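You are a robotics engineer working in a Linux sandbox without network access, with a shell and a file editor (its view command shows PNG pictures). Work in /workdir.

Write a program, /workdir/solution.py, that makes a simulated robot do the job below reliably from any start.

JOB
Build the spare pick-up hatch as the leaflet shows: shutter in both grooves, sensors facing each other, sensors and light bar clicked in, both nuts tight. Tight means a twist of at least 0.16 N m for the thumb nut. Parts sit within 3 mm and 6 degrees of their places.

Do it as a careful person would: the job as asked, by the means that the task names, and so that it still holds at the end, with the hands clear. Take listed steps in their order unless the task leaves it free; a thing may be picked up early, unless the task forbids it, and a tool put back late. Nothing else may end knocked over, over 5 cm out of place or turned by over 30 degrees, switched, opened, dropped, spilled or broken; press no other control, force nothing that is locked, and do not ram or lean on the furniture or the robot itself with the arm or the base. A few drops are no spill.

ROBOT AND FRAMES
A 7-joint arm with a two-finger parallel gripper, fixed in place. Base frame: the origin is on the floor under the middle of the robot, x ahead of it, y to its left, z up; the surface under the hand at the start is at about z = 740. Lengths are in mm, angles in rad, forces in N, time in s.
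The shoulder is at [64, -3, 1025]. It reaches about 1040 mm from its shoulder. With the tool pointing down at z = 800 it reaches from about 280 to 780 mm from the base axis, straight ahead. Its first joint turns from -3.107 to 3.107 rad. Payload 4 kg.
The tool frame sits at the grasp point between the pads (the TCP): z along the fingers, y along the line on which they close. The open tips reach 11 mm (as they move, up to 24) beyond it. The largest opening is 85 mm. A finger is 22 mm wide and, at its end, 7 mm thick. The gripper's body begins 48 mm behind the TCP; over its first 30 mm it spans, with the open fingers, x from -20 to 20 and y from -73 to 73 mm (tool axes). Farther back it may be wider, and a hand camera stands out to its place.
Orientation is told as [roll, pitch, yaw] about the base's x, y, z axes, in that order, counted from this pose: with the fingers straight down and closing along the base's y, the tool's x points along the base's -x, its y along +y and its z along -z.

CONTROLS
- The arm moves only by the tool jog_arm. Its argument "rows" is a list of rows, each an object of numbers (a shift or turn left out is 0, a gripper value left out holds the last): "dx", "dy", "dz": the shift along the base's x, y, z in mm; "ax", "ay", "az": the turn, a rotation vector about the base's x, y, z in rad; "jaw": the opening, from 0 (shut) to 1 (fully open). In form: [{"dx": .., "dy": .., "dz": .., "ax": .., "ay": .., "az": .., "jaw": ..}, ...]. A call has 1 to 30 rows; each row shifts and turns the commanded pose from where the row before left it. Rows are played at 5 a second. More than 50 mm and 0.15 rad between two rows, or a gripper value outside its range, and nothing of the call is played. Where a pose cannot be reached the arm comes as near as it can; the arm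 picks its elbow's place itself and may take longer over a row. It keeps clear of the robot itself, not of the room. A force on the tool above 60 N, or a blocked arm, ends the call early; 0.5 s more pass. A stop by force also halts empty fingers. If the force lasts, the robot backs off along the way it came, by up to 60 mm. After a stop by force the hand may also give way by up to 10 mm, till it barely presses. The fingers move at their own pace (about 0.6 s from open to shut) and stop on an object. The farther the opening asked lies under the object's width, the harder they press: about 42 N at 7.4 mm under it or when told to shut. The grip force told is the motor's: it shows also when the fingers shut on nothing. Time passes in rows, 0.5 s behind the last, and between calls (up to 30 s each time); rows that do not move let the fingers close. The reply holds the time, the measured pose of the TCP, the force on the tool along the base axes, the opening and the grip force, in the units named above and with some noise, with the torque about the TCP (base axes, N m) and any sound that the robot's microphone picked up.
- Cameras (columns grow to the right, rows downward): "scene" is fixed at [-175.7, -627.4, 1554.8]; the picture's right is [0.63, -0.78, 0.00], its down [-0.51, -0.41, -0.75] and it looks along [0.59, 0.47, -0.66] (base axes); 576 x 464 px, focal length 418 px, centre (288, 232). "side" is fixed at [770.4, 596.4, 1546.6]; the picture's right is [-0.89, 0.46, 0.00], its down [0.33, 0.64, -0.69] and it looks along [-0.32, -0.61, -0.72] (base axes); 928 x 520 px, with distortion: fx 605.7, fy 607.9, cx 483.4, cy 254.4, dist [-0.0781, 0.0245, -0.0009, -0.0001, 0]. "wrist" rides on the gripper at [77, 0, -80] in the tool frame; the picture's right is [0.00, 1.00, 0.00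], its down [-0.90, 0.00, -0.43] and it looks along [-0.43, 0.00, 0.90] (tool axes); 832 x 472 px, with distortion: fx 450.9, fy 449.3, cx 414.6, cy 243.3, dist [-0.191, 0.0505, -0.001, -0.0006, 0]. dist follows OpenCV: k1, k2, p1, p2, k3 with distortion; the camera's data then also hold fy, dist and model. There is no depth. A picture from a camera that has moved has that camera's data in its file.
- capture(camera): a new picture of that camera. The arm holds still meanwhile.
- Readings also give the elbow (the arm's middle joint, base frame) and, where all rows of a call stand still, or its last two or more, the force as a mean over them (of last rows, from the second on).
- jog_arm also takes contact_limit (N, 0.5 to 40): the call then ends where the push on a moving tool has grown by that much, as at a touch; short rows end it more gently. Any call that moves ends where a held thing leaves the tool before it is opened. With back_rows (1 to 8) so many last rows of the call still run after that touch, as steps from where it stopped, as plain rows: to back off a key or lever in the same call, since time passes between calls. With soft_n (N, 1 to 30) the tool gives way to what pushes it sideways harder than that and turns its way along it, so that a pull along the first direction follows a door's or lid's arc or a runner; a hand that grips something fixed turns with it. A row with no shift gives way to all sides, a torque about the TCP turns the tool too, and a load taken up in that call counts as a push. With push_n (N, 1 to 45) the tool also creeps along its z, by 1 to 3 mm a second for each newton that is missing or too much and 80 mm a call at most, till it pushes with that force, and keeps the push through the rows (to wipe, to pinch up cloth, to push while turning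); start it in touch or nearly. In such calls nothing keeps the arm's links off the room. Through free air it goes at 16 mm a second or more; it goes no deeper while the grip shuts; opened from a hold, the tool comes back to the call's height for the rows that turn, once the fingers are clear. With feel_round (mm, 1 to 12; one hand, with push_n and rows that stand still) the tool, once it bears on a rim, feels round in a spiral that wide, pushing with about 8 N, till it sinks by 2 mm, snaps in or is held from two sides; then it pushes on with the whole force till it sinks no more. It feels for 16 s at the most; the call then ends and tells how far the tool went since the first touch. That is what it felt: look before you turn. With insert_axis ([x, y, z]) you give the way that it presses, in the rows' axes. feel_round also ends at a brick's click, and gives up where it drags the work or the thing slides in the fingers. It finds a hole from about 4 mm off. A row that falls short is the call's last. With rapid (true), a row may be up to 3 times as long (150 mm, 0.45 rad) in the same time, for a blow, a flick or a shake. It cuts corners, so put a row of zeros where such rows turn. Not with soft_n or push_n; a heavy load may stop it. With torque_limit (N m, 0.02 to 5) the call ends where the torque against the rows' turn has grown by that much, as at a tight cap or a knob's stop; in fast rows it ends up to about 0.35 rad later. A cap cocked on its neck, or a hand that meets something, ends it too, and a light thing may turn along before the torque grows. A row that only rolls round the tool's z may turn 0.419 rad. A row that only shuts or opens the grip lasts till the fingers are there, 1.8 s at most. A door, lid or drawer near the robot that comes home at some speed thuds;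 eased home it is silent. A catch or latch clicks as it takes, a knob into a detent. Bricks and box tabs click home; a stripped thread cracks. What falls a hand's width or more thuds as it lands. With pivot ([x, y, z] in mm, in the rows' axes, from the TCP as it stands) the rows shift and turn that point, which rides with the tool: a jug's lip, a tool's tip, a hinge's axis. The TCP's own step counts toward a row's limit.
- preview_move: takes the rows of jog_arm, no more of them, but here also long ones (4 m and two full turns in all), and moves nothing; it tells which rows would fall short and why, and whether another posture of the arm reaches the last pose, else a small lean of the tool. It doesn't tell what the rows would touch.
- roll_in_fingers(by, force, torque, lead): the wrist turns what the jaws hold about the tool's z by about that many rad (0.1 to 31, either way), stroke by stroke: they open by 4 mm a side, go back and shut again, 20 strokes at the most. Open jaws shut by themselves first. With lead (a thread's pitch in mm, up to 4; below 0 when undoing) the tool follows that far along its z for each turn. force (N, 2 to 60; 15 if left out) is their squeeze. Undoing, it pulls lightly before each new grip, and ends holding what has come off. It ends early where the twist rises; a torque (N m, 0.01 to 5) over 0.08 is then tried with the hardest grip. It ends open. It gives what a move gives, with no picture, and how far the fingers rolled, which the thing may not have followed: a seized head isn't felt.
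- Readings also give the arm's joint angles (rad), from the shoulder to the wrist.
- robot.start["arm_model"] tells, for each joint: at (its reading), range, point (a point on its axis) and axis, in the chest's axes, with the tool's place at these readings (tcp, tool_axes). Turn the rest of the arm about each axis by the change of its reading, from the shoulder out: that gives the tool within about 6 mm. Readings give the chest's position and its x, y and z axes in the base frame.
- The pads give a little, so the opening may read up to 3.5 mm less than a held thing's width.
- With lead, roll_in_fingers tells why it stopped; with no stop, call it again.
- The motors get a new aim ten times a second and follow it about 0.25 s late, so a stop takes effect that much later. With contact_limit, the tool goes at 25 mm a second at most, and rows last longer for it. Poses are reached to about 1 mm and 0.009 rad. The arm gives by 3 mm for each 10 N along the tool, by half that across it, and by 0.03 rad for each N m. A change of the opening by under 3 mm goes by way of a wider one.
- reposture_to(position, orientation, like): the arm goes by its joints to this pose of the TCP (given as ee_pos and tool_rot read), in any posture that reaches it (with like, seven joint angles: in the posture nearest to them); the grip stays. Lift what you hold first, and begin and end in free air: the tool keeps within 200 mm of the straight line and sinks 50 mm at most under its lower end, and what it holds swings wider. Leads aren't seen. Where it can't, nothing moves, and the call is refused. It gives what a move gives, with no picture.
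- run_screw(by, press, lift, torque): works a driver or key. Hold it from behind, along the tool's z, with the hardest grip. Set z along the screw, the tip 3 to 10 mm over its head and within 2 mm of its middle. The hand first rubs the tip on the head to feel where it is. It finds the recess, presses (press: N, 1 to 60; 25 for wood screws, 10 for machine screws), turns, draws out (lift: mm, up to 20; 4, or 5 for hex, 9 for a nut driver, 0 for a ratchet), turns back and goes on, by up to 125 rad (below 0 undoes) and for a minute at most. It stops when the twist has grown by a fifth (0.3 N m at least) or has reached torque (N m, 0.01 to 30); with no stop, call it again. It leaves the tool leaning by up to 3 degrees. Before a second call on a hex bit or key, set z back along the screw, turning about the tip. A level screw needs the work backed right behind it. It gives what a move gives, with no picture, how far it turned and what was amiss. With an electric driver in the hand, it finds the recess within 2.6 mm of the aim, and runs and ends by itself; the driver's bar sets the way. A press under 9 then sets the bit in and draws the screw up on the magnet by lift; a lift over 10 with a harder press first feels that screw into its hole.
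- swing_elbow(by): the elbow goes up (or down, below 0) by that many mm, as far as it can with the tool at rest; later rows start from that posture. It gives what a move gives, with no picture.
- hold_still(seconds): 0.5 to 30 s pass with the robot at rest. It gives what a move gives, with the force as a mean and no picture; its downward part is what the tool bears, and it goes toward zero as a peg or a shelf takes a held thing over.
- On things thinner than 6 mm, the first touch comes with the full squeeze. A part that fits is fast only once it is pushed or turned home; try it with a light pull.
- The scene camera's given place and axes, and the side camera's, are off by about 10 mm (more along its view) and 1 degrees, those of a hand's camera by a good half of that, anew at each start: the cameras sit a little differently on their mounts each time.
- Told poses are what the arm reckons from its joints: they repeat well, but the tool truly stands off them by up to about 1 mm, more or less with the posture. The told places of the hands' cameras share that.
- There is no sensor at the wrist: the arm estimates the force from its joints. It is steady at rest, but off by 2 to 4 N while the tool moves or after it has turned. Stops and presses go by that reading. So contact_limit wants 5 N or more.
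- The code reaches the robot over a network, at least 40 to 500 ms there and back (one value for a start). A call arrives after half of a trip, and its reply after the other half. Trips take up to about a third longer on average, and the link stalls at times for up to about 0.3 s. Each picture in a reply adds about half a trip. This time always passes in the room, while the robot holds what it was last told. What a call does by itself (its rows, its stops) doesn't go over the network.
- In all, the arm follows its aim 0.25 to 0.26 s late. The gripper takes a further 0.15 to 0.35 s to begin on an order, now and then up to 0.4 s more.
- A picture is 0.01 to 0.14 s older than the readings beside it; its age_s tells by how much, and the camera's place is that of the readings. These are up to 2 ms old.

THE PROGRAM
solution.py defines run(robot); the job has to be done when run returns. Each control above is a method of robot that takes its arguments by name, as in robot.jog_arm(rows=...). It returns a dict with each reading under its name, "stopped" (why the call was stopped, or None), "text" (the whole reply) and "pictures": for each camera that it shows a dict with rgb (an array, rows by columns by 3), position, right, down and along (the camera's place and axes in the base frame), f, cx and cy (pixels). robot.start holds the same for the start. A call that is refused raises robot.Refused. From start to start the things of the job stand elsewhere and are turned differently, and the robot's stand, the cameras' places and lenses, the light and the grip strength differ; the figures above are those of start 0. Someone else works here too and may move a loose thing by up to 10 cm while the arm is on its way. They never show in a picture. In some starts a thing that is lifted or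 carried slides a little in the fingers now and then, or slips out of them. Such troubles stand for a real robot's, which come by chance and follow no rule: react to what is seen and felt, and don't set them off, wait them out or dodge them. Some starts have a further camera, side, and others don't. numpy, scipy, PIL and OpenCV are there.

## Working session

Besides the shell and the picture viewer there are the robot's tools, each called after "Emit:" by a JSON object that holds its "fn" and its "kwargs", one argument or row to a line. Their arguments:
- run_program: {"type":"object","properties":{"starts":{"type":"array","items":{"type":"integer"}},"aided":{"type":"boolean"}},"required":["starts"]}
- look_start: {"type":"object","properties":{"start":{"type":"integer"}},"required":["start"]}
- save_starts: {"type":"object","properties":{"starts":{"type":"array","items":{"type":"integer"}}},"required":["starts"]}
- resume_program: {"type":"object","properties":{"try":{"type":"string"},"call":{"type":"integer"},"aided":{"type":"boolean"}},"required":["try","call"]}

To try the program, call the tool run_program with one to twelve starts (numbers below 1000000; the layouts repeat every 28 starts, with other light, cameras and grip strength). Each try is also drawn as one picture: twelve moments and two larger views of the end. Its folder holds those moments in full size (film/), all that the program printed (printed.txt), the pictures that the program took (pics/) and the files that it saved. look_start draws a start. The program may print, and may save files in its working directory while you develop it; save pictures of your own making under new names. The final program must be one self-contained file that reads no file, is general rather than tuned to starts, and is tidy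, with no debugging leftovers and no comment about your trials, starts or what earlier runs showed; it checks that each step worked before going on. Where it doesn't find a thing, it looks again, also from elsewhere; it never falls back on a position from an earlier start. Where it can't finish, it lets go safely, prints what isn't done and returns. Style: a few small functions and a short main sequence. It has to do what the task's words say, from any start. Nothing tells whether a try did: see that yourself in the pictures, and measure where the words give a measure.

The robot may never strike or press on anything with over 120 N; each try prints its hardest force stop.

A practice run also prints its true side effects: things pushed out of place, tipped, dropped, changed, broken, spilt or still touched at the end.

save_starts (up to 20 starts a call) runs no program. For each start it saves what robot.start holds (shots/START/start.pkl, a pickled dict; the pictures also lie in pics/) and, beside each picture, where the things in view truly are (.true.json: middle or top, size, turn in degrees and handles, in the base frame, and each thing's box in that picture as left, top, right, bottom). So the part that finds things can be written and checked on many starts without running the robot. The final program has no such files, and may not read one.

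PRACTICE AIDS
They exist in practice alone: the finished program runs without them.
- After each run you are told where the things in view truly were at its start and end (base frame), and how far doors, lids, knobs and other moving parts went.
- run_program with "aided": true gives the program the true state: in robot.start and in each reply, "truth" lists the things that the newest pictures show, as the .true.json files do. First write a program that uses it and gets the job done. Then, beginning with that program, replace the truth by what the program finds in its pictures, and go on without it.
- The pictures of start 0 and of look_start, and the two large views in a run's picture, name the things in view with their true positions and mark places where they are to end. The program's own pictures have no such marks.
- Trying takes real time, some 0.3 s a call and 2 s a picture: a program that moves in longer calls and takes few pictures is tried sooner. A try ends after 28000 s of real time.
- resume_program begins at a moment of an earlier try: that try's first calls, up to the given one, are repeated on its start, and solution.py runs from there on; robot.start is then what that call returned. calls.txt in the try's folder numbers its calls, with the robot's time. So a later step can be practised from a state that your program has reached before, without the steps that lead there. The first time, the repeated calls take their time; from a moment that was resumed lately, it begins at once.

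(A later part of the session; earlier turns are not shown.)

```bash
cd /workdir && cat src/h_find.py src/g_bench.py
```

```text
# ---------------------------------------------------------------- finding the things

RADII = (540, 440, 630)


def lookout(bench, radius, bearing):
    """The tool's pose with which the camera looks down on that place, as steeply as the walls allow."""
    for back in range(0, 300, 20):
        eye = flat(*SHOULDER[:2], 0, bearing) @ pose((radius - back, 0, 1180), (0, -back / 440, 0))
        tool = leaned_into_reach(eye @ flat(yaw=PI / 2) @ OUTWARD @ flat(yaw=PI / 2) @ inv(MOUNT))
        if bench.overhang(tool) <= OVERHANG:
            break
    return tool


def views_from(bench, radius, bearings):
    views = []
    for bearing in bearings:
        bench.travel(lookout(bench, radius, bearing))
        views.append(bench.arm.look())
    return views


def sweep(bench, radius):
    """Views of the whole table, from an arc round the shoulder."""
    return views_from(bench, radius, bench.bearing + np.radians(np.arange(-64, 65, 16)))


def whole_table(bench, views, known=()):
    arc = [from_polar(radius, bench.bearing + np.radians(angle), 0)[:2, 3]
           for radius, half in ((200, 80), (820, 72), (1120, 40)) for angle in range(-half, half + 1, 8)]
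    return Survey(views, bench.table, np.min(arc, axis=0), np.max(arc, axis=0), known)


def work_bearing(robot):
    """The direction of the work, as the scene camera's aim tells it."""
    along, eye = told_camera(start_picture(robot, 'scene'))[:3, 2:].T
    x, y, _ = eye + along * (TABLE - eye[2]) / along[2] - SHOULDER
    return min(np.arctan2(y, x), np.radians(38))


def find_sill(bench, views):
    """Finds the sill, and by it the camera's mount and, to about 1.5 mm, the table's height."""
    sill = whole_table(bench, views).find(BASE.sample(), [])
    if sill:
        calibrate(sorted(views, key=lambda view: norm((view.camera - sill.pose)[:2, 3]))[:3], sill)
        sill.pose = levelled(sill.pose, np.clip(TABLE, sill.pose[2, 3] - 1.5, sill.pose[2, 3] + 1.5))
        bench.sill, bench.things, bench.table = sill, [sill], sill.pose[2, 3]


def find_board(bench, views):
    """The parts board lies under the two guides, and the shutter stands in its clips behind them."""
    a, b = (guide.pose for guide in bench.loose(GUIDES))
    x, y = (a + b)[:2, 0]
    board = Thing(BOARD, flat(*(a + b)[:2, 3] / 2, bench.table, np.arctan2(x, -y)) @ flat(0, 31), HOLDER)
    pane = Thing(PANE, board.pose @ flat(0, 32, 12), SHUTTER)
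    supports = fit(board, views, ON_TABLE, bench.things + [pane]), fit(pane, views, IN_CLIPS, bench.things)
    if min(supports) > 0.5:
        bench.things += [board, pane]


def missing(bench):
    """The kinds of which a piece has not been found yet, the large ones first."""
    kinds = sorted([PAPER, *PARTS], key=lambda kind: -np.prod(kind.shape.high - kind.shape.low))
    return [kind for kind in kinds for _ in range(max(1, len(kind.seats)) - len(bench.loose(kind)))]


def survey(bench):
    """Calibrates the camera and finds the things, from further arcs if one is not enough."""
    arm, views = bench.arm, []
    bench.bearing, View.told = work_bearing(arm.robot), told_mount(arm.robot)
    arm.open_to(85)
    arm.move(leaned_into_reach(raised(arm.aim, max(0, 1100 - arm.aim[2, 3]))))
    arm.unwind(lookout(bench, 440, bench.bearing))
    for radius in RADII:
        views += sweep(bench, radius)
        if not bench.sill:
            View.mount = match_pads(views)
            calibrate(views)
            find_sill(bench, views)
        table = whole_table(bench, views)
        for kind in [kind for kind in missing(bench) if bench.sill and kind is not SHUTTER]:
            bench.things += filter(None, [table.find(kind.sample(), bench.things)])
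            if kind is GUIDES and len(bench.loose(GUIDES)) == 2:
                find_board(bench, views)
        if bench.sill:
            bench.site.extend(bench.things)
        if not missing(bench):
            break
    if SHUTTER in missing(bench):
        raise Stuck('the sill or the parts board is not to be seen')


def survey_round(bench, spot, half):
    """A survey of the square round that spot. The fingers hide the lower bearings, so the views lean that way."""
    radius, bearing = to_polar(flat(*spot) @ OUTWARD)[:2]
    radius, views = np.clip(radius, 440, 590), []
    for farther, aside in ((40, -0.9), (-50, -0.35), (40, 0.2)):
        views += views_from(bench, radius + farther, [bearing + aside * half / radius])
    return Survey(views, bench.table, spot - half, spot + half, bench.things)


def searches(bench, near):
    """Surveys of the table: round that pose, if there is one, and then all over it."""
    if near is not None:
        yield survey_round(bench, near[:2, 3], 280)
    for radius in RADII:
        yield whole_table(bench, sweep(bench, radius), bench.things)


def find_again(bench, lost):
    """Looks for a thing that has been moved or dropped, or was never seen. A find is checked in fresh views."""
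    known = bench.things = bench.others(lost)
    bench.arm.open_to(85)
    for table in searches(bench, lost.pose):
        is_part = lost is not bench.sill
        found = table.confirm(lost, bench.likely if is_part else (), known)
        guess = None if found else table.find(lost, known, fallen=is_part)
        if guess:
            found = survey_round(bench, guess.skin[:, :2].mean(axis=0), 200).find(lost, known, fallen=is_part)
        if found:
            lost.pose, lost.askew, bench.things = found.pose, found.askew, known + [lost]
            bench.site.extend([lost])
            return lost
    raise Stuck(f'no {lost.kind.name} is to be seen')


# ---------------------------------------------------------------- handling

class Bench:
    """The arm, the things on the table, those that are lost, and the number of setbacks in the present step.

    For the part in the hand (held) it keeps the grip, the tool's pose at which it was taken,
    how it looked then (gripped), its present pose in the tool's frame (hold), the poses
    into which it is likely to fall, and how often it has missed its seat.
    """

    def __init__(self, robot):
        self.arm, self.things, self.table, self.bearing = Arm(robot), [], TABLE, 0.0
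        self.site, self.lost, self.setbacks, self.likely, self.misses = Site(), [], 0, [], 0
        self.sill = self.held = self.grip = self.taken = self.gripped = self.hold = None

    def others(self, *things):
        return [other for other in self.things if other not in things]

    def loose(self, kind):
        return [thing for thing in self.things if thing.kind is kind]

    def planner(self, *things):
        return Planner(self.others(*things), self.table, self.site, self.setbacks)

    def moving(self, tool):
        """The hand and what it holds, at that pose of the tool."""
        return [hand_at(tool, self.arm.gap)] + ([Thing(self.held.shape, tool @ self.hold)] if self.held else [])

    def overhang(self, tool):
        return max(OVERHANG, *map(self.site.overhang, self.moving(tool)))

    def is_clear(self, tool, margin=24):
        return all(body.lowest > self.table + 15 and distance(body, thing, margin) >= margin
                   for body in self.moving(tool) for thing in self.others(self.held))

    def travel(self, goal):
        """Rises as far as needed, swings over the things and away from the walls, and comes down on the goal."""
        start, end = to_polar(self.arm.aim), to_polar(goal)
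        start[3] = self.arm.twist + wrap(start[3] - self.arm.twist)
        bow = min((0, 40, 80, 130), key=lambda bow: max(map(self.overhang, swing(start, end, bow))) + bow / 10)
        for height in np.arange(max(start[2], end[2], self.table + 100), 1300, 20):
            up, over = (np.r_[place[:2], height, place[3:]] for place in (start, end))
            if all(map(self.is_clear, [leaned_into_reach(from_polar(*up)), *swing(up, over, bow)])):
                return self.arm.glide(swing(start, up) + swing(up, over, bow) + swing(over, end))
        raise Failed('there is no free way')

    def refit(self, thing, view, spread=ON_TABLE, spans=(14, 14, 0, 0, 0, 0.12), doubt=0.0):
        """Corrects the thing's pose by the view; returns the share of its edges that were met."""
        others, moved = self.others(thing), copy(thing)
        support = fit(thing, [view], spread, others, (3, 2))
        for share in (1, 0.4):
            scan(moved, view, share * np.array(spans), others)
        rival = fit(moved, [view], spread, others, (2.5, 2))
        if rival > support + doubt:
            thing.pose, support = moved.pose, rival
        return support

    def refit_sill(self, view):
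        """Corrects the sill's pose by the view, unless the held part hides it."""
        if self.edges_in_sight(self.sill, view.tool) < 60:
            return
        self.sill.pose = levelled(self.sill.pose, self.table)
        if self.refit(self.sill, view, (0.7, 0.7, 0.2, 0.0015, 0.0015, 0.005), (10, 10, 0, 0, 0, 0.04), 0.15) < 0.38:
            raise Failed('the sill is not where it was', self.sill)

    def edges_in_sight(self, thing, tool):
        """How many of the thing's edge samples the camera would show with the tool at that pose."""
        view = copy(self.arm.view)
        view.tool, view.gap = tool, self.arm.gap
        return len(view.clear_edges(thing, self.others(thing)))

    def hover(self, part, tool):
        """A free pose above that of the tool from which the part is in sight: a long one from aside and beyond its end."""
        plumb = turned(tool, np.cross(tool[:3, 2], -UP))
        if part.kind.is_long:
            stands = [plumb @ flat(min(part.shape.high[0] - 45, 95), side * 22) for side in SIDES]
        else:
            stands = [plumb, tool] + [plumb @ flat(yaw=yaw) for yaw in (PI / 2, -PI / 2, PI)]
        hovers = [leaned_into_reach(raised(stand, height)) for height, stand in product((60, 110, 160), stands)]
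        free = [hover for hover in hovers if abs(wrist_state(hover)[2]) < 2.9
                and self.is_clear(hover, 12) and self.overhang(hover) < OVERHANG + 10]
        return max(free + [leaned_into_reach(raised(tool, 60))], key=lambda hover: min(self.edges_in_sight(part, hover), 60))

    def look_at(self, part, tool):
        """Corrects the pose of a part that is to be taken with that tool pose; lengthwise only where its end is seen."""
        self.travel(self.hover(part, tool))
        view = self.arm.look()
        end_is_seen = not part.kind.is_long or abs((inv(part.pose) @ view.camera)[0, 3]) > part.shape.high[0]
        support = self.refit(part, view, leeway(part), (14 * end_is_seen, 14, 0, 0, 0, 0.12), 0.03)
        twin = Thing(part.shape, part.pose @ part.footing @ flat(yaw=PI) @ inv(part.footing))
        better = max(support + (0.05 if part.upright else 0.15), 0.6)
        if part.shape in (SENSOR, GUIDE) and fit(twin, [view], leeway(part), self.others(part), (2, 2)) > better:
            part.pose = twin.pose
            raise Failed('it faces the other way')
        if support < 0.55:
            raise Failed('it is not where it was seen', part)

    def reach_for(self, part, tool):
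        """Brings the open fingers down round the part, and shuts them."""
        if norm(step_between(self.arm.aim, tool)[3:]) > 0.25:
            self.travel(leaned_into_reach(raised(tool, 60)))
        self.arm.move(raised(tool, 25))
        if self.arm.feel_to(tool, 10, 4):
            raise Failed('the fingers met something', part)
        self.arm.open_to(0)

    def take(self, part, grip):
        arm = self.arm
        arm.open_to(grip.opening)
        self.look_at(part, part.pose @ grip.approach)
        self.taken, up = part.pose @ grip.approach, (part.pose @ part.footing)[:3, 2]
        self.likely = [] if part.askew or not part.upright else [part.pose]
        self.reach_for(part, self.taken)
        if not self.spans(grip.width, grip.skew):
            raise Failed('the fingers missed it', part)
        slack = (inv(self.taken) @ arm.pose)[:3, 3] * (1, 0, 1)
        self.held, self.grip, self.hold = part, grip, inv(grip.tool @ flat(*slack))
        self.memorise_hold()
        arm.move(pose(35 * up) @ self.taken, 10)

    def memorise_hold(self):
        """Notes how the part looks in the shut fingers while it still stands on the table."""
        part, view = self.held, self.arm.look()
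        part.pose = view.tool @ self.hold
        fit(part, [view], (1, 0.1, 0.2, 0.001, 0.002, 0.001), self.others(part), (4, 2), self.grip.pinch)
        self.hold = inv(view.tool) @ part.pose
        self.gripped = Thing(as_seen(part, view, self.others(part)), self.hold)

    def spans(self, width, skew=0):
        return -4.5 < self.arm.gap - width < 4.5 + skew

    def holds(self):
        return self.held is not None and self.spans(self.grip.width, self.grip.skew)

    def check_grip(self):
        if not self.holds():
            raise Failed('it has slipped out of the fingers')

    def check_hold(self):
        """Measures how the part has slid and turned since it was gripped; returns the view."""
        self.check_grip()
        view = self.arm.look()
        self.hold = track(self.gripped, self.hold, view, self.others(self.held), self.grip.pinch)
        self.held.pose = view.tool @ self.hold
        return view

    def line_up(self, seat, height):
        """Brings the held part to that height over its seat, by what the camera shows of both."""
        for _ in range(4):
            view = self.check_hold()
            self.refit_sill(view)
            goal = raised(self.sill.pose @ seat, height) @ inv(self.hold)
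            miss = step_between(view.tool, goal)
            self.arm.move(goal, 4)
            if norm(miss[:2]) < 3 and abs(miss[2]) < 15 and norm(miss[3:]) < 0.02:
                break

    def height_over(self, seat):
        """How high the held part's higher end is over its seat."""
        ends = np.outer(SIDES, (self.held.shape.high[0], 0, 0))
        return apply(inv(self.sill.pose @ seat) @ self.arm.pose @ self.hold, ends)[:, 2].max()

    def lower(self, seat, height):
        """Lowers the held part straight down, until that height over its seat or a touch."""
        drop = self.height_over(seat) - height
        self.arm.feel_to(raised(self.arm.aim, -max(drop, 0)), 8, 1.5 if drop < 30 else 4)
        self.check_hold()
        return self.height_over(seat)

    def release(self):
        """Opens the fingers a little, if they press on anything, and rises."""
        if self.held:
            self.held.pose, self.held = self.arm.pose @ self.hold, None
        if self.arm.reply['grip_force'] > 3:
            self.arm.open_to(self.arm.gap + 11)
        self.arm.move(leaned_into_reach(raised(self.arm.pose, 50)), 10)

    def set_down(self, place):
        """Lowers the held part until it rests at about that pose."""
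        arm, tool = self.arm, place @ inv(self.hold)
        self.travel(leaned_into_reach(raised(tool, 65)))
        if not arm.feel_to(raised(tool, 35), 8, 4):
            arm.feel_to(raised(tool, -4), 8, 2)
        if self.held.kind is GUIDES and arm.pose[2, 3] > tool[2, 3] + 12:
            arm.feel_round(3)
            arm.feel_to(raised(arm.aim, tool[2, 3] - 4 - arm.aim[2, 3]), 8, 2)
        self.check_grip()

    def free_hand(self):
        """Puts the held part back or, where the way is barred, straight down; then lets go and rises."""
        arm = self.arm
        if arm.is_cramped() and self.is_clear(arm.pose, 12):
            arm.unwind(leaned_into_reach(raised(arm.pose, 120)))
        try:
            if self.holds():
                self.set_down(self.taken @ self.gripped.pose)
        except Failed:
            if self.holds():
                arm.feel_to(raised(arm.aim, self.table - 4 - self.moving(arm.aim)[1].lowest), 8, 3)
        self.release()

    def join(self, part, seats):
        """From now on the part counts as a piece of the sill."""
        at = inv(self.sill.pose) @ part.pose
        seat = seats[0] if part.kind is NUTS else min(seats, key=lambda seat: norm(seat - at))
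        self.sill.shape = self.sill.shape.joined(part.shape, seat, at)
        self.things, self.likely, self.misses = self.others(part), [], 0
```

```bash
cd /workdir && cat src/a_geometry.py src/b_parts.py
```

```text
"""Builds the spare pick-up hatch in the leaflet's order.

Parts are found by matching edge models to pictures of the wrist camera, which is
first calibrated on the sill and the fingers. Lengths are in mm, angles in rad.
A pose is a 4 x 4 matrix; a part's origin lies in the middle of its foot.
"""
import re
from contextlib import suppress
from copy import copy
from functools import lru_cache
from itertools import islice, product
from random import Random

import cv2
import numpy as np
from numpy.linalg import inv, norm
from scipy.spatial import ConvexHull, cKDTree
from scipy.spatial.transform import Rotation

PI = np.pi


class Stuck(Exception):
    """The job cannot go on."""


class Failed(Stuck):
    """A step went wrong and may be tried again. Where a thing is named, it is not where it was thought to be."""

    def __init__(self, message, thing=None):
        super().__init__(message)
        self.thing = thing


# ---------------------------------------------------------------- geometry

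def pose(shift=(0, 0, 0), turn=(0, 0, 0)):
    matrix = np.eye(4)
    matrix[:3, :3] = Rotation.from_rotvec(turn).as_matrix()
    matrix[:3, 3] = shift
    return matrix


def flat(x=0, y=0, z=0, yaw=0):
    return pose((x, y, z), (0, 0, yaw))


def raised(matrix, height):
    return flat(z=height) @ matrix


def turned(matrix, turn):
    """The pose turned about its own origin by a rotation vector in base axes."""
    result = pose(turn=turn) @ matrix
    result[:3, 3] = matrix[:3, 3]
    return result


def apply(matrix, points):
    return np.asarray(points, float) @ matrix[:3, :3].T + matrix[:3, 3]


def carried(matrix, edges):
    """Edge samples (a point and its tangent in each row), moved by the pose."""
    return np.c_[apply(matrix, edges[:, :3]), edges[:, 3:] @ matrix[:3, :3].T]


def step_between(a, b):
    """Shift and rotation vector, in base axes, that lead from pose a to pose b."""
    return np.r_[b[:3, 3] - a[:3, 3], Rotation.from_matrix(b[:3, :3] @ a[:3, :3].T).as_rotvec()]


def levelled(matrix, height):
    return flat(*matrix[:2, 3], height, np.arctan2(matrix[1, 0], matrix[0, 0]))


def wrap(angle):
    return (angle + PI) % (2 * PI) - PI


def box(x, y, z0, z1, at=(0, 0)):
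    """Lowest and highest corner of a box with the half sizes x and y."""
    return [(at[0] - x, at[1] - y, z0), (at[0] + x, at[1] + y, z1)]


def walls(x, y, thick, z0, z1, at=(0, 0)):
    """Four boxes round an opening with the half sizes x and y."""
    half = thick / 2
    return [b for s in (-1, 1) for b in (
        box(x + thick, half, z0, z1, (at[0], at[1] + s * (y + half))),
        box(half, y, z0, z1, (at[0] + s * (x + half), at[1])))]


def line(a, b, step=1.5):
    a, b = np.array(a, float), np.array(b, float)
    count = max(1, round(norm(b - a) / step))
    share = (np.arange(count)[:, None] + 0.5) / count
    return np.c_[a + share * (b - a), np.tile((b - a) / norm(b - a), (count, 1))]


def ring(x, y, z, radius):
    a = np.linspace(0, 2 * PI, int(12 + 4 * radius), endpoint=False)
    return np.c_[x + radius * np.cos(a), y + radius * np.sin(a), z + 0 * a, -np.sin(a), np.cos(a), 0 * a]


def box_edges(boxes, step):
    ends = list(product((0, 1), repeat=3))
    pairs = [(a, b) for a in ends for b in ends if a < b and np.abs(np.subtract(a, b)).sum() == 1]
    return np.vstack([line(c[a, (0, 1, 2)], c[b, (0, 1, 2)], step) for c in boxes for a, b in pairs])


def depth_outside(points, boxes):
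    """Distance of each point from the nearest box, below zero inside of one."""
    gap = np.maximum(boxes[:, 0] - points[:, None], points[:, None] - boxes[:, 1])
    return (norm(np.maximum(gap, 0), axis=2) + np.minimum(gap.max(axis=2), 0)).min(axis=1)


def first_hit(starts, rays, boxes):
    """After how many of its lengths each ray enters one of the boxes."""
    a, b = ((boxes[:, i] - starts[..., None, :]) / (rays[:, None] + 1e-9) for i in (0, 1))
    enter, leave = np.minimum(a, b).max(axis=2), np.maximum(a, b).min(axis=2)
    return np.where((leave > enter) & (leave > 0), enter, np.inf).min(axis=1, initial=np.inf)


def hidden(points, eye, boxes):
    """Which points lie behind one of the boxes, seen from the eye."""
    return first_hit(points, eye - points, boxes) < 1


def box_faces(low, high):
    """A frame on each face of the box, the foot's first: z points inward, x along the face's longer side."""
    faces = []
    for up in np.vstack([np.eye(3)[::-1], -np.eye(3)]):
        ahead = np.eye(3)[np.argmax((high - low) * (up == 0))]
        faces.append(np.eye(4))
        faces[-1][:3] = np.c_[ahead, np.cross(up, ahead), up, (low + high - up * (high - low)) / 2]
    return faces


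class Shape:
    """A solid of boxes and upright posts (x, y, radius, z0, z1), with marks drawn on it.

    Rough boxes only bound the thing: their edges are not looked for in pictures. The first `clear` boxes hide nothing.
    """

    def __init__(self, boxes=(), posts=(), marks=(), rough=(), clear=0, bevel=0.3, step=2.0):
        self.posts, self.clear = posts, clear
        plain = np.array(boxes, float).reshape(-1, 2, 3)
        self.boxes = np.array([*plain, *rough, *(box(r, r, z0, z1, (x, y)) for x, y, r, z0, z1 in posts)], float)
        cores = [box(0.7 * r, 0.7 * r, z0, z1 - 1, (x, y)) for x, y, r, z0, z1 in posts]
        self.cover = np.array([*(plain + np.array([[1], [-1]]) * (bevel + 0.1)), *cores], float).reshape(-1, 2, 3)
        self.skin = box_edges(self.boxes, 4.0)[:, :3]
        self.low, self.high = self.boxes[:, 0].min(axis=0), self.boxes[:, 1].max(axis=0)
        ridges, self.creases = self.corners(plain, bevel, step) if len(plain) else (np.zeros((0, 6)),) * 2
        self.edges, self.faces = np.vstack([ridges, *marks]), box_faces(self.low, self.high)

    @staticmethod
    def corners(boxes, bevel, step):
        """The convex edges, drawn in by their bevel, and the concave ones."""
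        edges = box_edges(boxes, step)
        u, v = np.roll(edges[:, 3:], 1, axis=1), np.roll(edges[:, 3:], 2, axis=1)
        sides = np.array([a * u + b * v for a, b in product((-1, 1), repeat=2)])
        solid = np.array([depth_outside(edges[:, :3] + 0.02 * side, boxes) < 0 for side in sides])
        ridges = edges.copy()
        ridges[:, :3] += bevel * (sides * solid[..., None]).sum(axis=0)
        return ridges[solid.sum(axis=0) == 1], edges[solid.sum(axis=0) == 3]

    def size(self, frame):
        """Length, width and height along the axes of a frame that is square to the shape's own."""
        return (self.high - self.low)[np.abs(frame[:3, :3]).argmax(axis=0)]

    def joined(self, other, seat, at):
        """This shape with another one built into a seat that is square to its axes, in which it is seen at that pose."""
        both = copy(self)
        both.boxes = np.vstack([self.boxes, np.sort(apply(seat, other.boxes), axis=1)])
        both.cover = np.vstack([self.cover, np.sort(apply(seat, other.cover), axis=1) + (at - seat)[:3, 3]])
        both.edges = np.vstack([self.edges, carried(at, other.edges)])
        both.creases = np.vstack([self.creases, carried(at, other.creases)])
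        both.skin = np.vstack([self.skin, apply(seat, other.skin)])
        both.low, both.high = both.skin.min(axis=0), both.skin.max(axis=0)
        return both

    def outline(self, eye):
        """The edges together with the posts' flanks as the eye sees them."""
        edges = [self.edges]
        for x, y, radius, z0, z1 in self.posts:
            aside = np.array([eye[1] - y, x - eye[0]])
            for dx, dy in np.outer((radius, -radius), aside / norm(aside)):
                edges.append(line((x + dx, y + dy, z0 + 2), (x + dx, y + dy, z1 - 2), 2.0))
        return np.vstack(edges)


class Thing:
    """A shape at a pose; its home is where it was first seen. It is askew if it lies on other things."""

    def __init__(self, shape, at, kind=None, askew=False):
        self.shape, self.pose, self.home, self.kind, self.askew = shape, at, at, kind, askew

    @property
    def footing(self):
        """The frame of the face on which it lies."""
        return max(self.shape.faces, key=lambda face: (self.pose @ face)[2, 2])

    @property
    def upright(self):
        return self.footing is self.shape.faces[0]

    @property
    def skin(self):
        return apply(self.pose, self.shape.skin)

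    @property
    def lowest(self):
        return self.skin[:, 2].min()


def distance(a, b, enough=40.0):
    """Room between two things, up to `enough`; below zero where they overlap."""
    for one, other in ((a, b), (b, a)):
        points = apply(inv(other.pose) @ one.pose, one.shape.skin)
        points = points[((points > other.shape.low - enough) & (points < other.shape.high + enough)).all(axis=1)]
        if len(points):
            enough = min(enough, depth_outside(points, other.shape.boxes).min())
    return enough


# ---------------------------------------------------------------- parts and hand

def tip_reach(gap):
    """How far the fingertips reach beyond the TCP at this opening."""
    return np.sqrt(57.7 ** 2 - (gap / 2 - 5.1) ** 2) - 33.0


def finger_boxes(gap, margin=0.0):
    tip, half = tip_reach(gap), gap / 2
    boxes = [b for s in (-1, 1) for b in (
        box(11, 3.75, tip - 38, tip, (0, s * (half + 3.75))),
        box(8, 7.5, tip - 38, tip - 7, (0, s * (half + 7.5))),
        box(15, 16, tip - 62, tip - 36, (0, s * (half + 16))))]
    return np.array(boxes) + np.array([[-margin], [margin]])


@lru_cache(maxsize=None)
def hand_shape(gap):
    """Fingers, their links, the gripper's body, the camera and the wrist, in the tool's frame."""
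    links = [box(14, 14, -50, tip_reach(gap) - 52, (0, s * (gap / 4 + 33))) for s in (-1, 1)]
    body = [box(20, max(63, gap / 2 + 31), -95, -48), box(38, 42, -250, -95), box(50, 55, -360, -250),
            box(13, 16, -120, -84, (-42, 0)), box(19, 16, -118, -83, (79, 0)), box(13, 6, -128, -104, (49, 0)),
            box(25, 50, -168, -138, (55, 0))]
    return Shape(rough=[*finger_boxes(gap), *links, *body])


def hand_at(tool, gap):
    return Thing(hand_shape(round(gap)), tool)


def pad_edges():
    """Edges of the fully open pads, in the tool's frame."""
    return np.vstack([line((x0, s * y0, z0), (x1, s * y1, z1)) for s in (-1, 1) for x0, y0, z0, x1, y1, z1 in (
        (-11.08, 42.6, -17, -11.08, 42.6, 4), (-5, 42.6, 11, 5, 42.6, 11), (10, 44, 8.87, 10, 48.5, 8.87),
        (11, 44.03, -24, 11, 44.03, 4), (11, 49.1, -24, 11, 49.1, 4), (11, 44.6, -26.6, 11, 48.6, -26.6))])


PLATE, BAY_Y, ROD_X, ROD_Y, ROD_TOP = 12.0, -18.0, 143.0, 65.0, 197.0
SIDES = (-1, 1)
PEGS = [(s * 92, BAY_Y + t * 35) for s in SIDES for t in SIDES]
SILL = Shape(
    [box(158, 85, 0, PLATE), *walls(61.1, 29, 3.35, PLATE, 15.8, (0, BAY_Y)),
     *(b for s in SIDES for b in walls(11.2, 9.2, 4.1, PLATE, 18.9, (s * 130, BAY_Y))),
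     *(box(11.2, 1.8, PLATE, 20, (s * 140.8, ROD_Y + t * 15.1)) for s in SIDES for t in SIDES)],
    posts=[(x, y, 2.9, PLATE, 23) for x, y in PEGS] + [(s * ROD_X, ROD_Y, 2.9, PLATE, ROD_TOP) for s in SIDES],
    marks=[ring(x, y, 23, 1.75) for x, y in PEGS] + [ring(s * ROD_X, ROD_Y, ROD_TOP, 1.9) for s in SIDES], step=2.5)
GRID = Shape([box(60, 3, 0, 12, (0, s * 25)) for s in SIDES] + [box(2.7, 22, 8, 12, (11.46 * i, 0)) for i in range(-5, 6)])
RAIL = Shape([box(50, 8, 0, 15)], marks=[ring(s * 35, 0, 15, 3.7) for s in SIDES], step=1.5)
ARROW = [(7.8, 0, 32), (-6.3, 5, 32), (-6.3, -5, 32)]
SENSOR = Shape([box(11, 9, 0, 32)], marks=[line(ARROW[i], ARROW[i - 1], 1.0)[1:-1] for i in range(3)], step=1.0)
GUIDE = Shape([box(8.5, 12, 0, 160, (-4.5, 0))] + [box(4.5, 4.5, 0, 160, (8.5, s * 7.5)) for s in SIDES],
              marks=[ring(-3, 0, 160, 3.7)], step=1.5)
PANE = Shape([box(135, 2, 0, 150), box(120, 5, 138, 152)], clear=1)
HEAD = Shape([box(155, 13, 0, 18), *walls(91, 8, 3.5, 18, 23)],
             marks=[ring(s * ROD_X, 0, z, 3.7) for s in SIDES for z in (0, 18)])
NUT = Shape(posts=[(0, 0, 11.9, 0, 12)], marks=[ring(0, 0, 12, 11.2), ring(0, 0, 12, 3.7)])
LIGHT = Shape([box(90, 7, 0, 9), box(86.5, 6.1, 9, 16.2)], marks=[line((s * 87, -4, 9.2), (s * 87, 4, 9.2)) for s in SIDES])
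PINS = [(s * 44.6, -27.7) for s in SIDES]
BOARD = Shape([box(125, 55, 0, 12)], step=3.0,
              rough=[box(3, 3, 12, 39, pin) for pin in PINS] + [box(18, 8, 12, 40, (s * 93, 33)) for s in SIDES])
SHEET = pose((0, -96.5, 0), (1.1, 0, 0))
LEAFLET = Shape(rough=[box(210, 96.5 - 5.6 * i, 22.1 * i, 22.1 * (i + 1), (0, 5.6 * i)) for i in range(12)],
                marks=[line(*apply(SHEET, [(u0, w0, 0), (u1, w1, 0)]), 3.0) for u0, w0, u1, w1 in (
                    (-210, 2.5, 210, 2.5), (-200, 100, 200, 100), (62, 13, 190, 13), (62, 84, 190, 84),
                    (-210, 2.5, -210, 200), (210, 2.5, 210, 200), (62, 13, 62, 84), (190, 13, 190, 84))])


class Kind:
    """A kind of thing: how it is told apart, where it is gripped, where it belongs and how it goes in.

    tint: a colour channel, and whether it stands out on the thing's top.
    sure, plain: the share of its edges that must be seen to find it, and to know it in its seat.
    foot: height of what it stands on at first. tips: height of the fingertips over its foot.
    entry: its height over the seat where it first meets its counterpart. slack: the height at which it counts as in.
    feels: whether it may be felt into its place. flips: whether it is the same upside down.
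    seats: for each piece, the poses in the sill's frame that are equally right.
    """

    def __init__(self, name, shape, tips=0, entry=0, seats=(), **traits):
        self.name, self.shape, self.tips, self.entry, self.seats = name, shape, tips, entry, seats
        self.tint, self.sure, self.plain, self.foot, self.turns = None, 0.6, 0.55, 0, (0, PI)
        self.slack, self.feels, self.clicks, self.flips = min(0.55 * entry, 5), True, False, False
        self.is_long = shape in (PANE, HEAD, LIGHT)
        vars(self).update(traits)

    def sample(self):
        return Thing(self.shape, None, self)


def either_way(x, y, z, yaw=0):
    return [flat(x, y, z, yaw), flat(x, y, z, yaw + PI)]


TABLE, FLOOR, EIGHTHS = 740.0, 12.6, np.arange(8) * PI / 4
BASE = Kind('sill', SILL)
PAPER = Kind('leaflet', LEAFLET, sure=0.8)
HOLDER = Kind('parts board', BOARD)
PEG = Kind('peg', Shape([box(3, 3, 0, 11)]), 2.5, turns=(PI / 2, -PI / 2))
GUIDES = Kind('door guide', GUIDE, 130, 185, [[flat(s * 140, ROD_Y, FLOOR, (s > 0) * PI)] for s in SIDES],
              foot=12, turns=EIGHTHS[::2], flips=True)
SHUTTER = Kind('shutter', PANE, 132, 160, [either_way(0, ROD_Y, FLOOR)], foot=12, slack=9, feels=False)
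NUTS = Kind('thumb nut', NUT, 2.5, 7, [[flat(s * ROD_X, ROD_Y, FLOOR + 178, a) for a in EIGHTHS] for s in SIDES],
            turns=EIGHTHS, slack=10, feels=False, flips=True)
PARTS = [
    Kind('bay grid', GRID, 5.5, 4, [either_way(0, BAY_Y, FLOOR)]),
    Kind('cup rail', RAIL, 4, 11, [either_way(s * 92, BAY_Y, FLOOR, PI / 2) for s in SIDES], flips=True),
    Kind('sender', SENSOR, 12, 7, [[flat(-130, BAY_Y, FLOOR)]], tint=(0, True), clicks=True),
    Kind('receiver', SENSOR, 12, 7, [[flat(130, BAY_Y, FLOOR, PI)]], tint=(0, False), clicks=True),
    GUIDES,
    SHUTTER,
    Kind('head bar', HEAD, 3, 25, [either_way(0, ROD_Y, FLOOR + 160)], plain=0.35),
    NUTS,
    Kind('light bar', LIGHT, 7, 5, [either_way(0, ROD_Y, FLOOR + 178)], tint=(2, True), clicks=True)]
```

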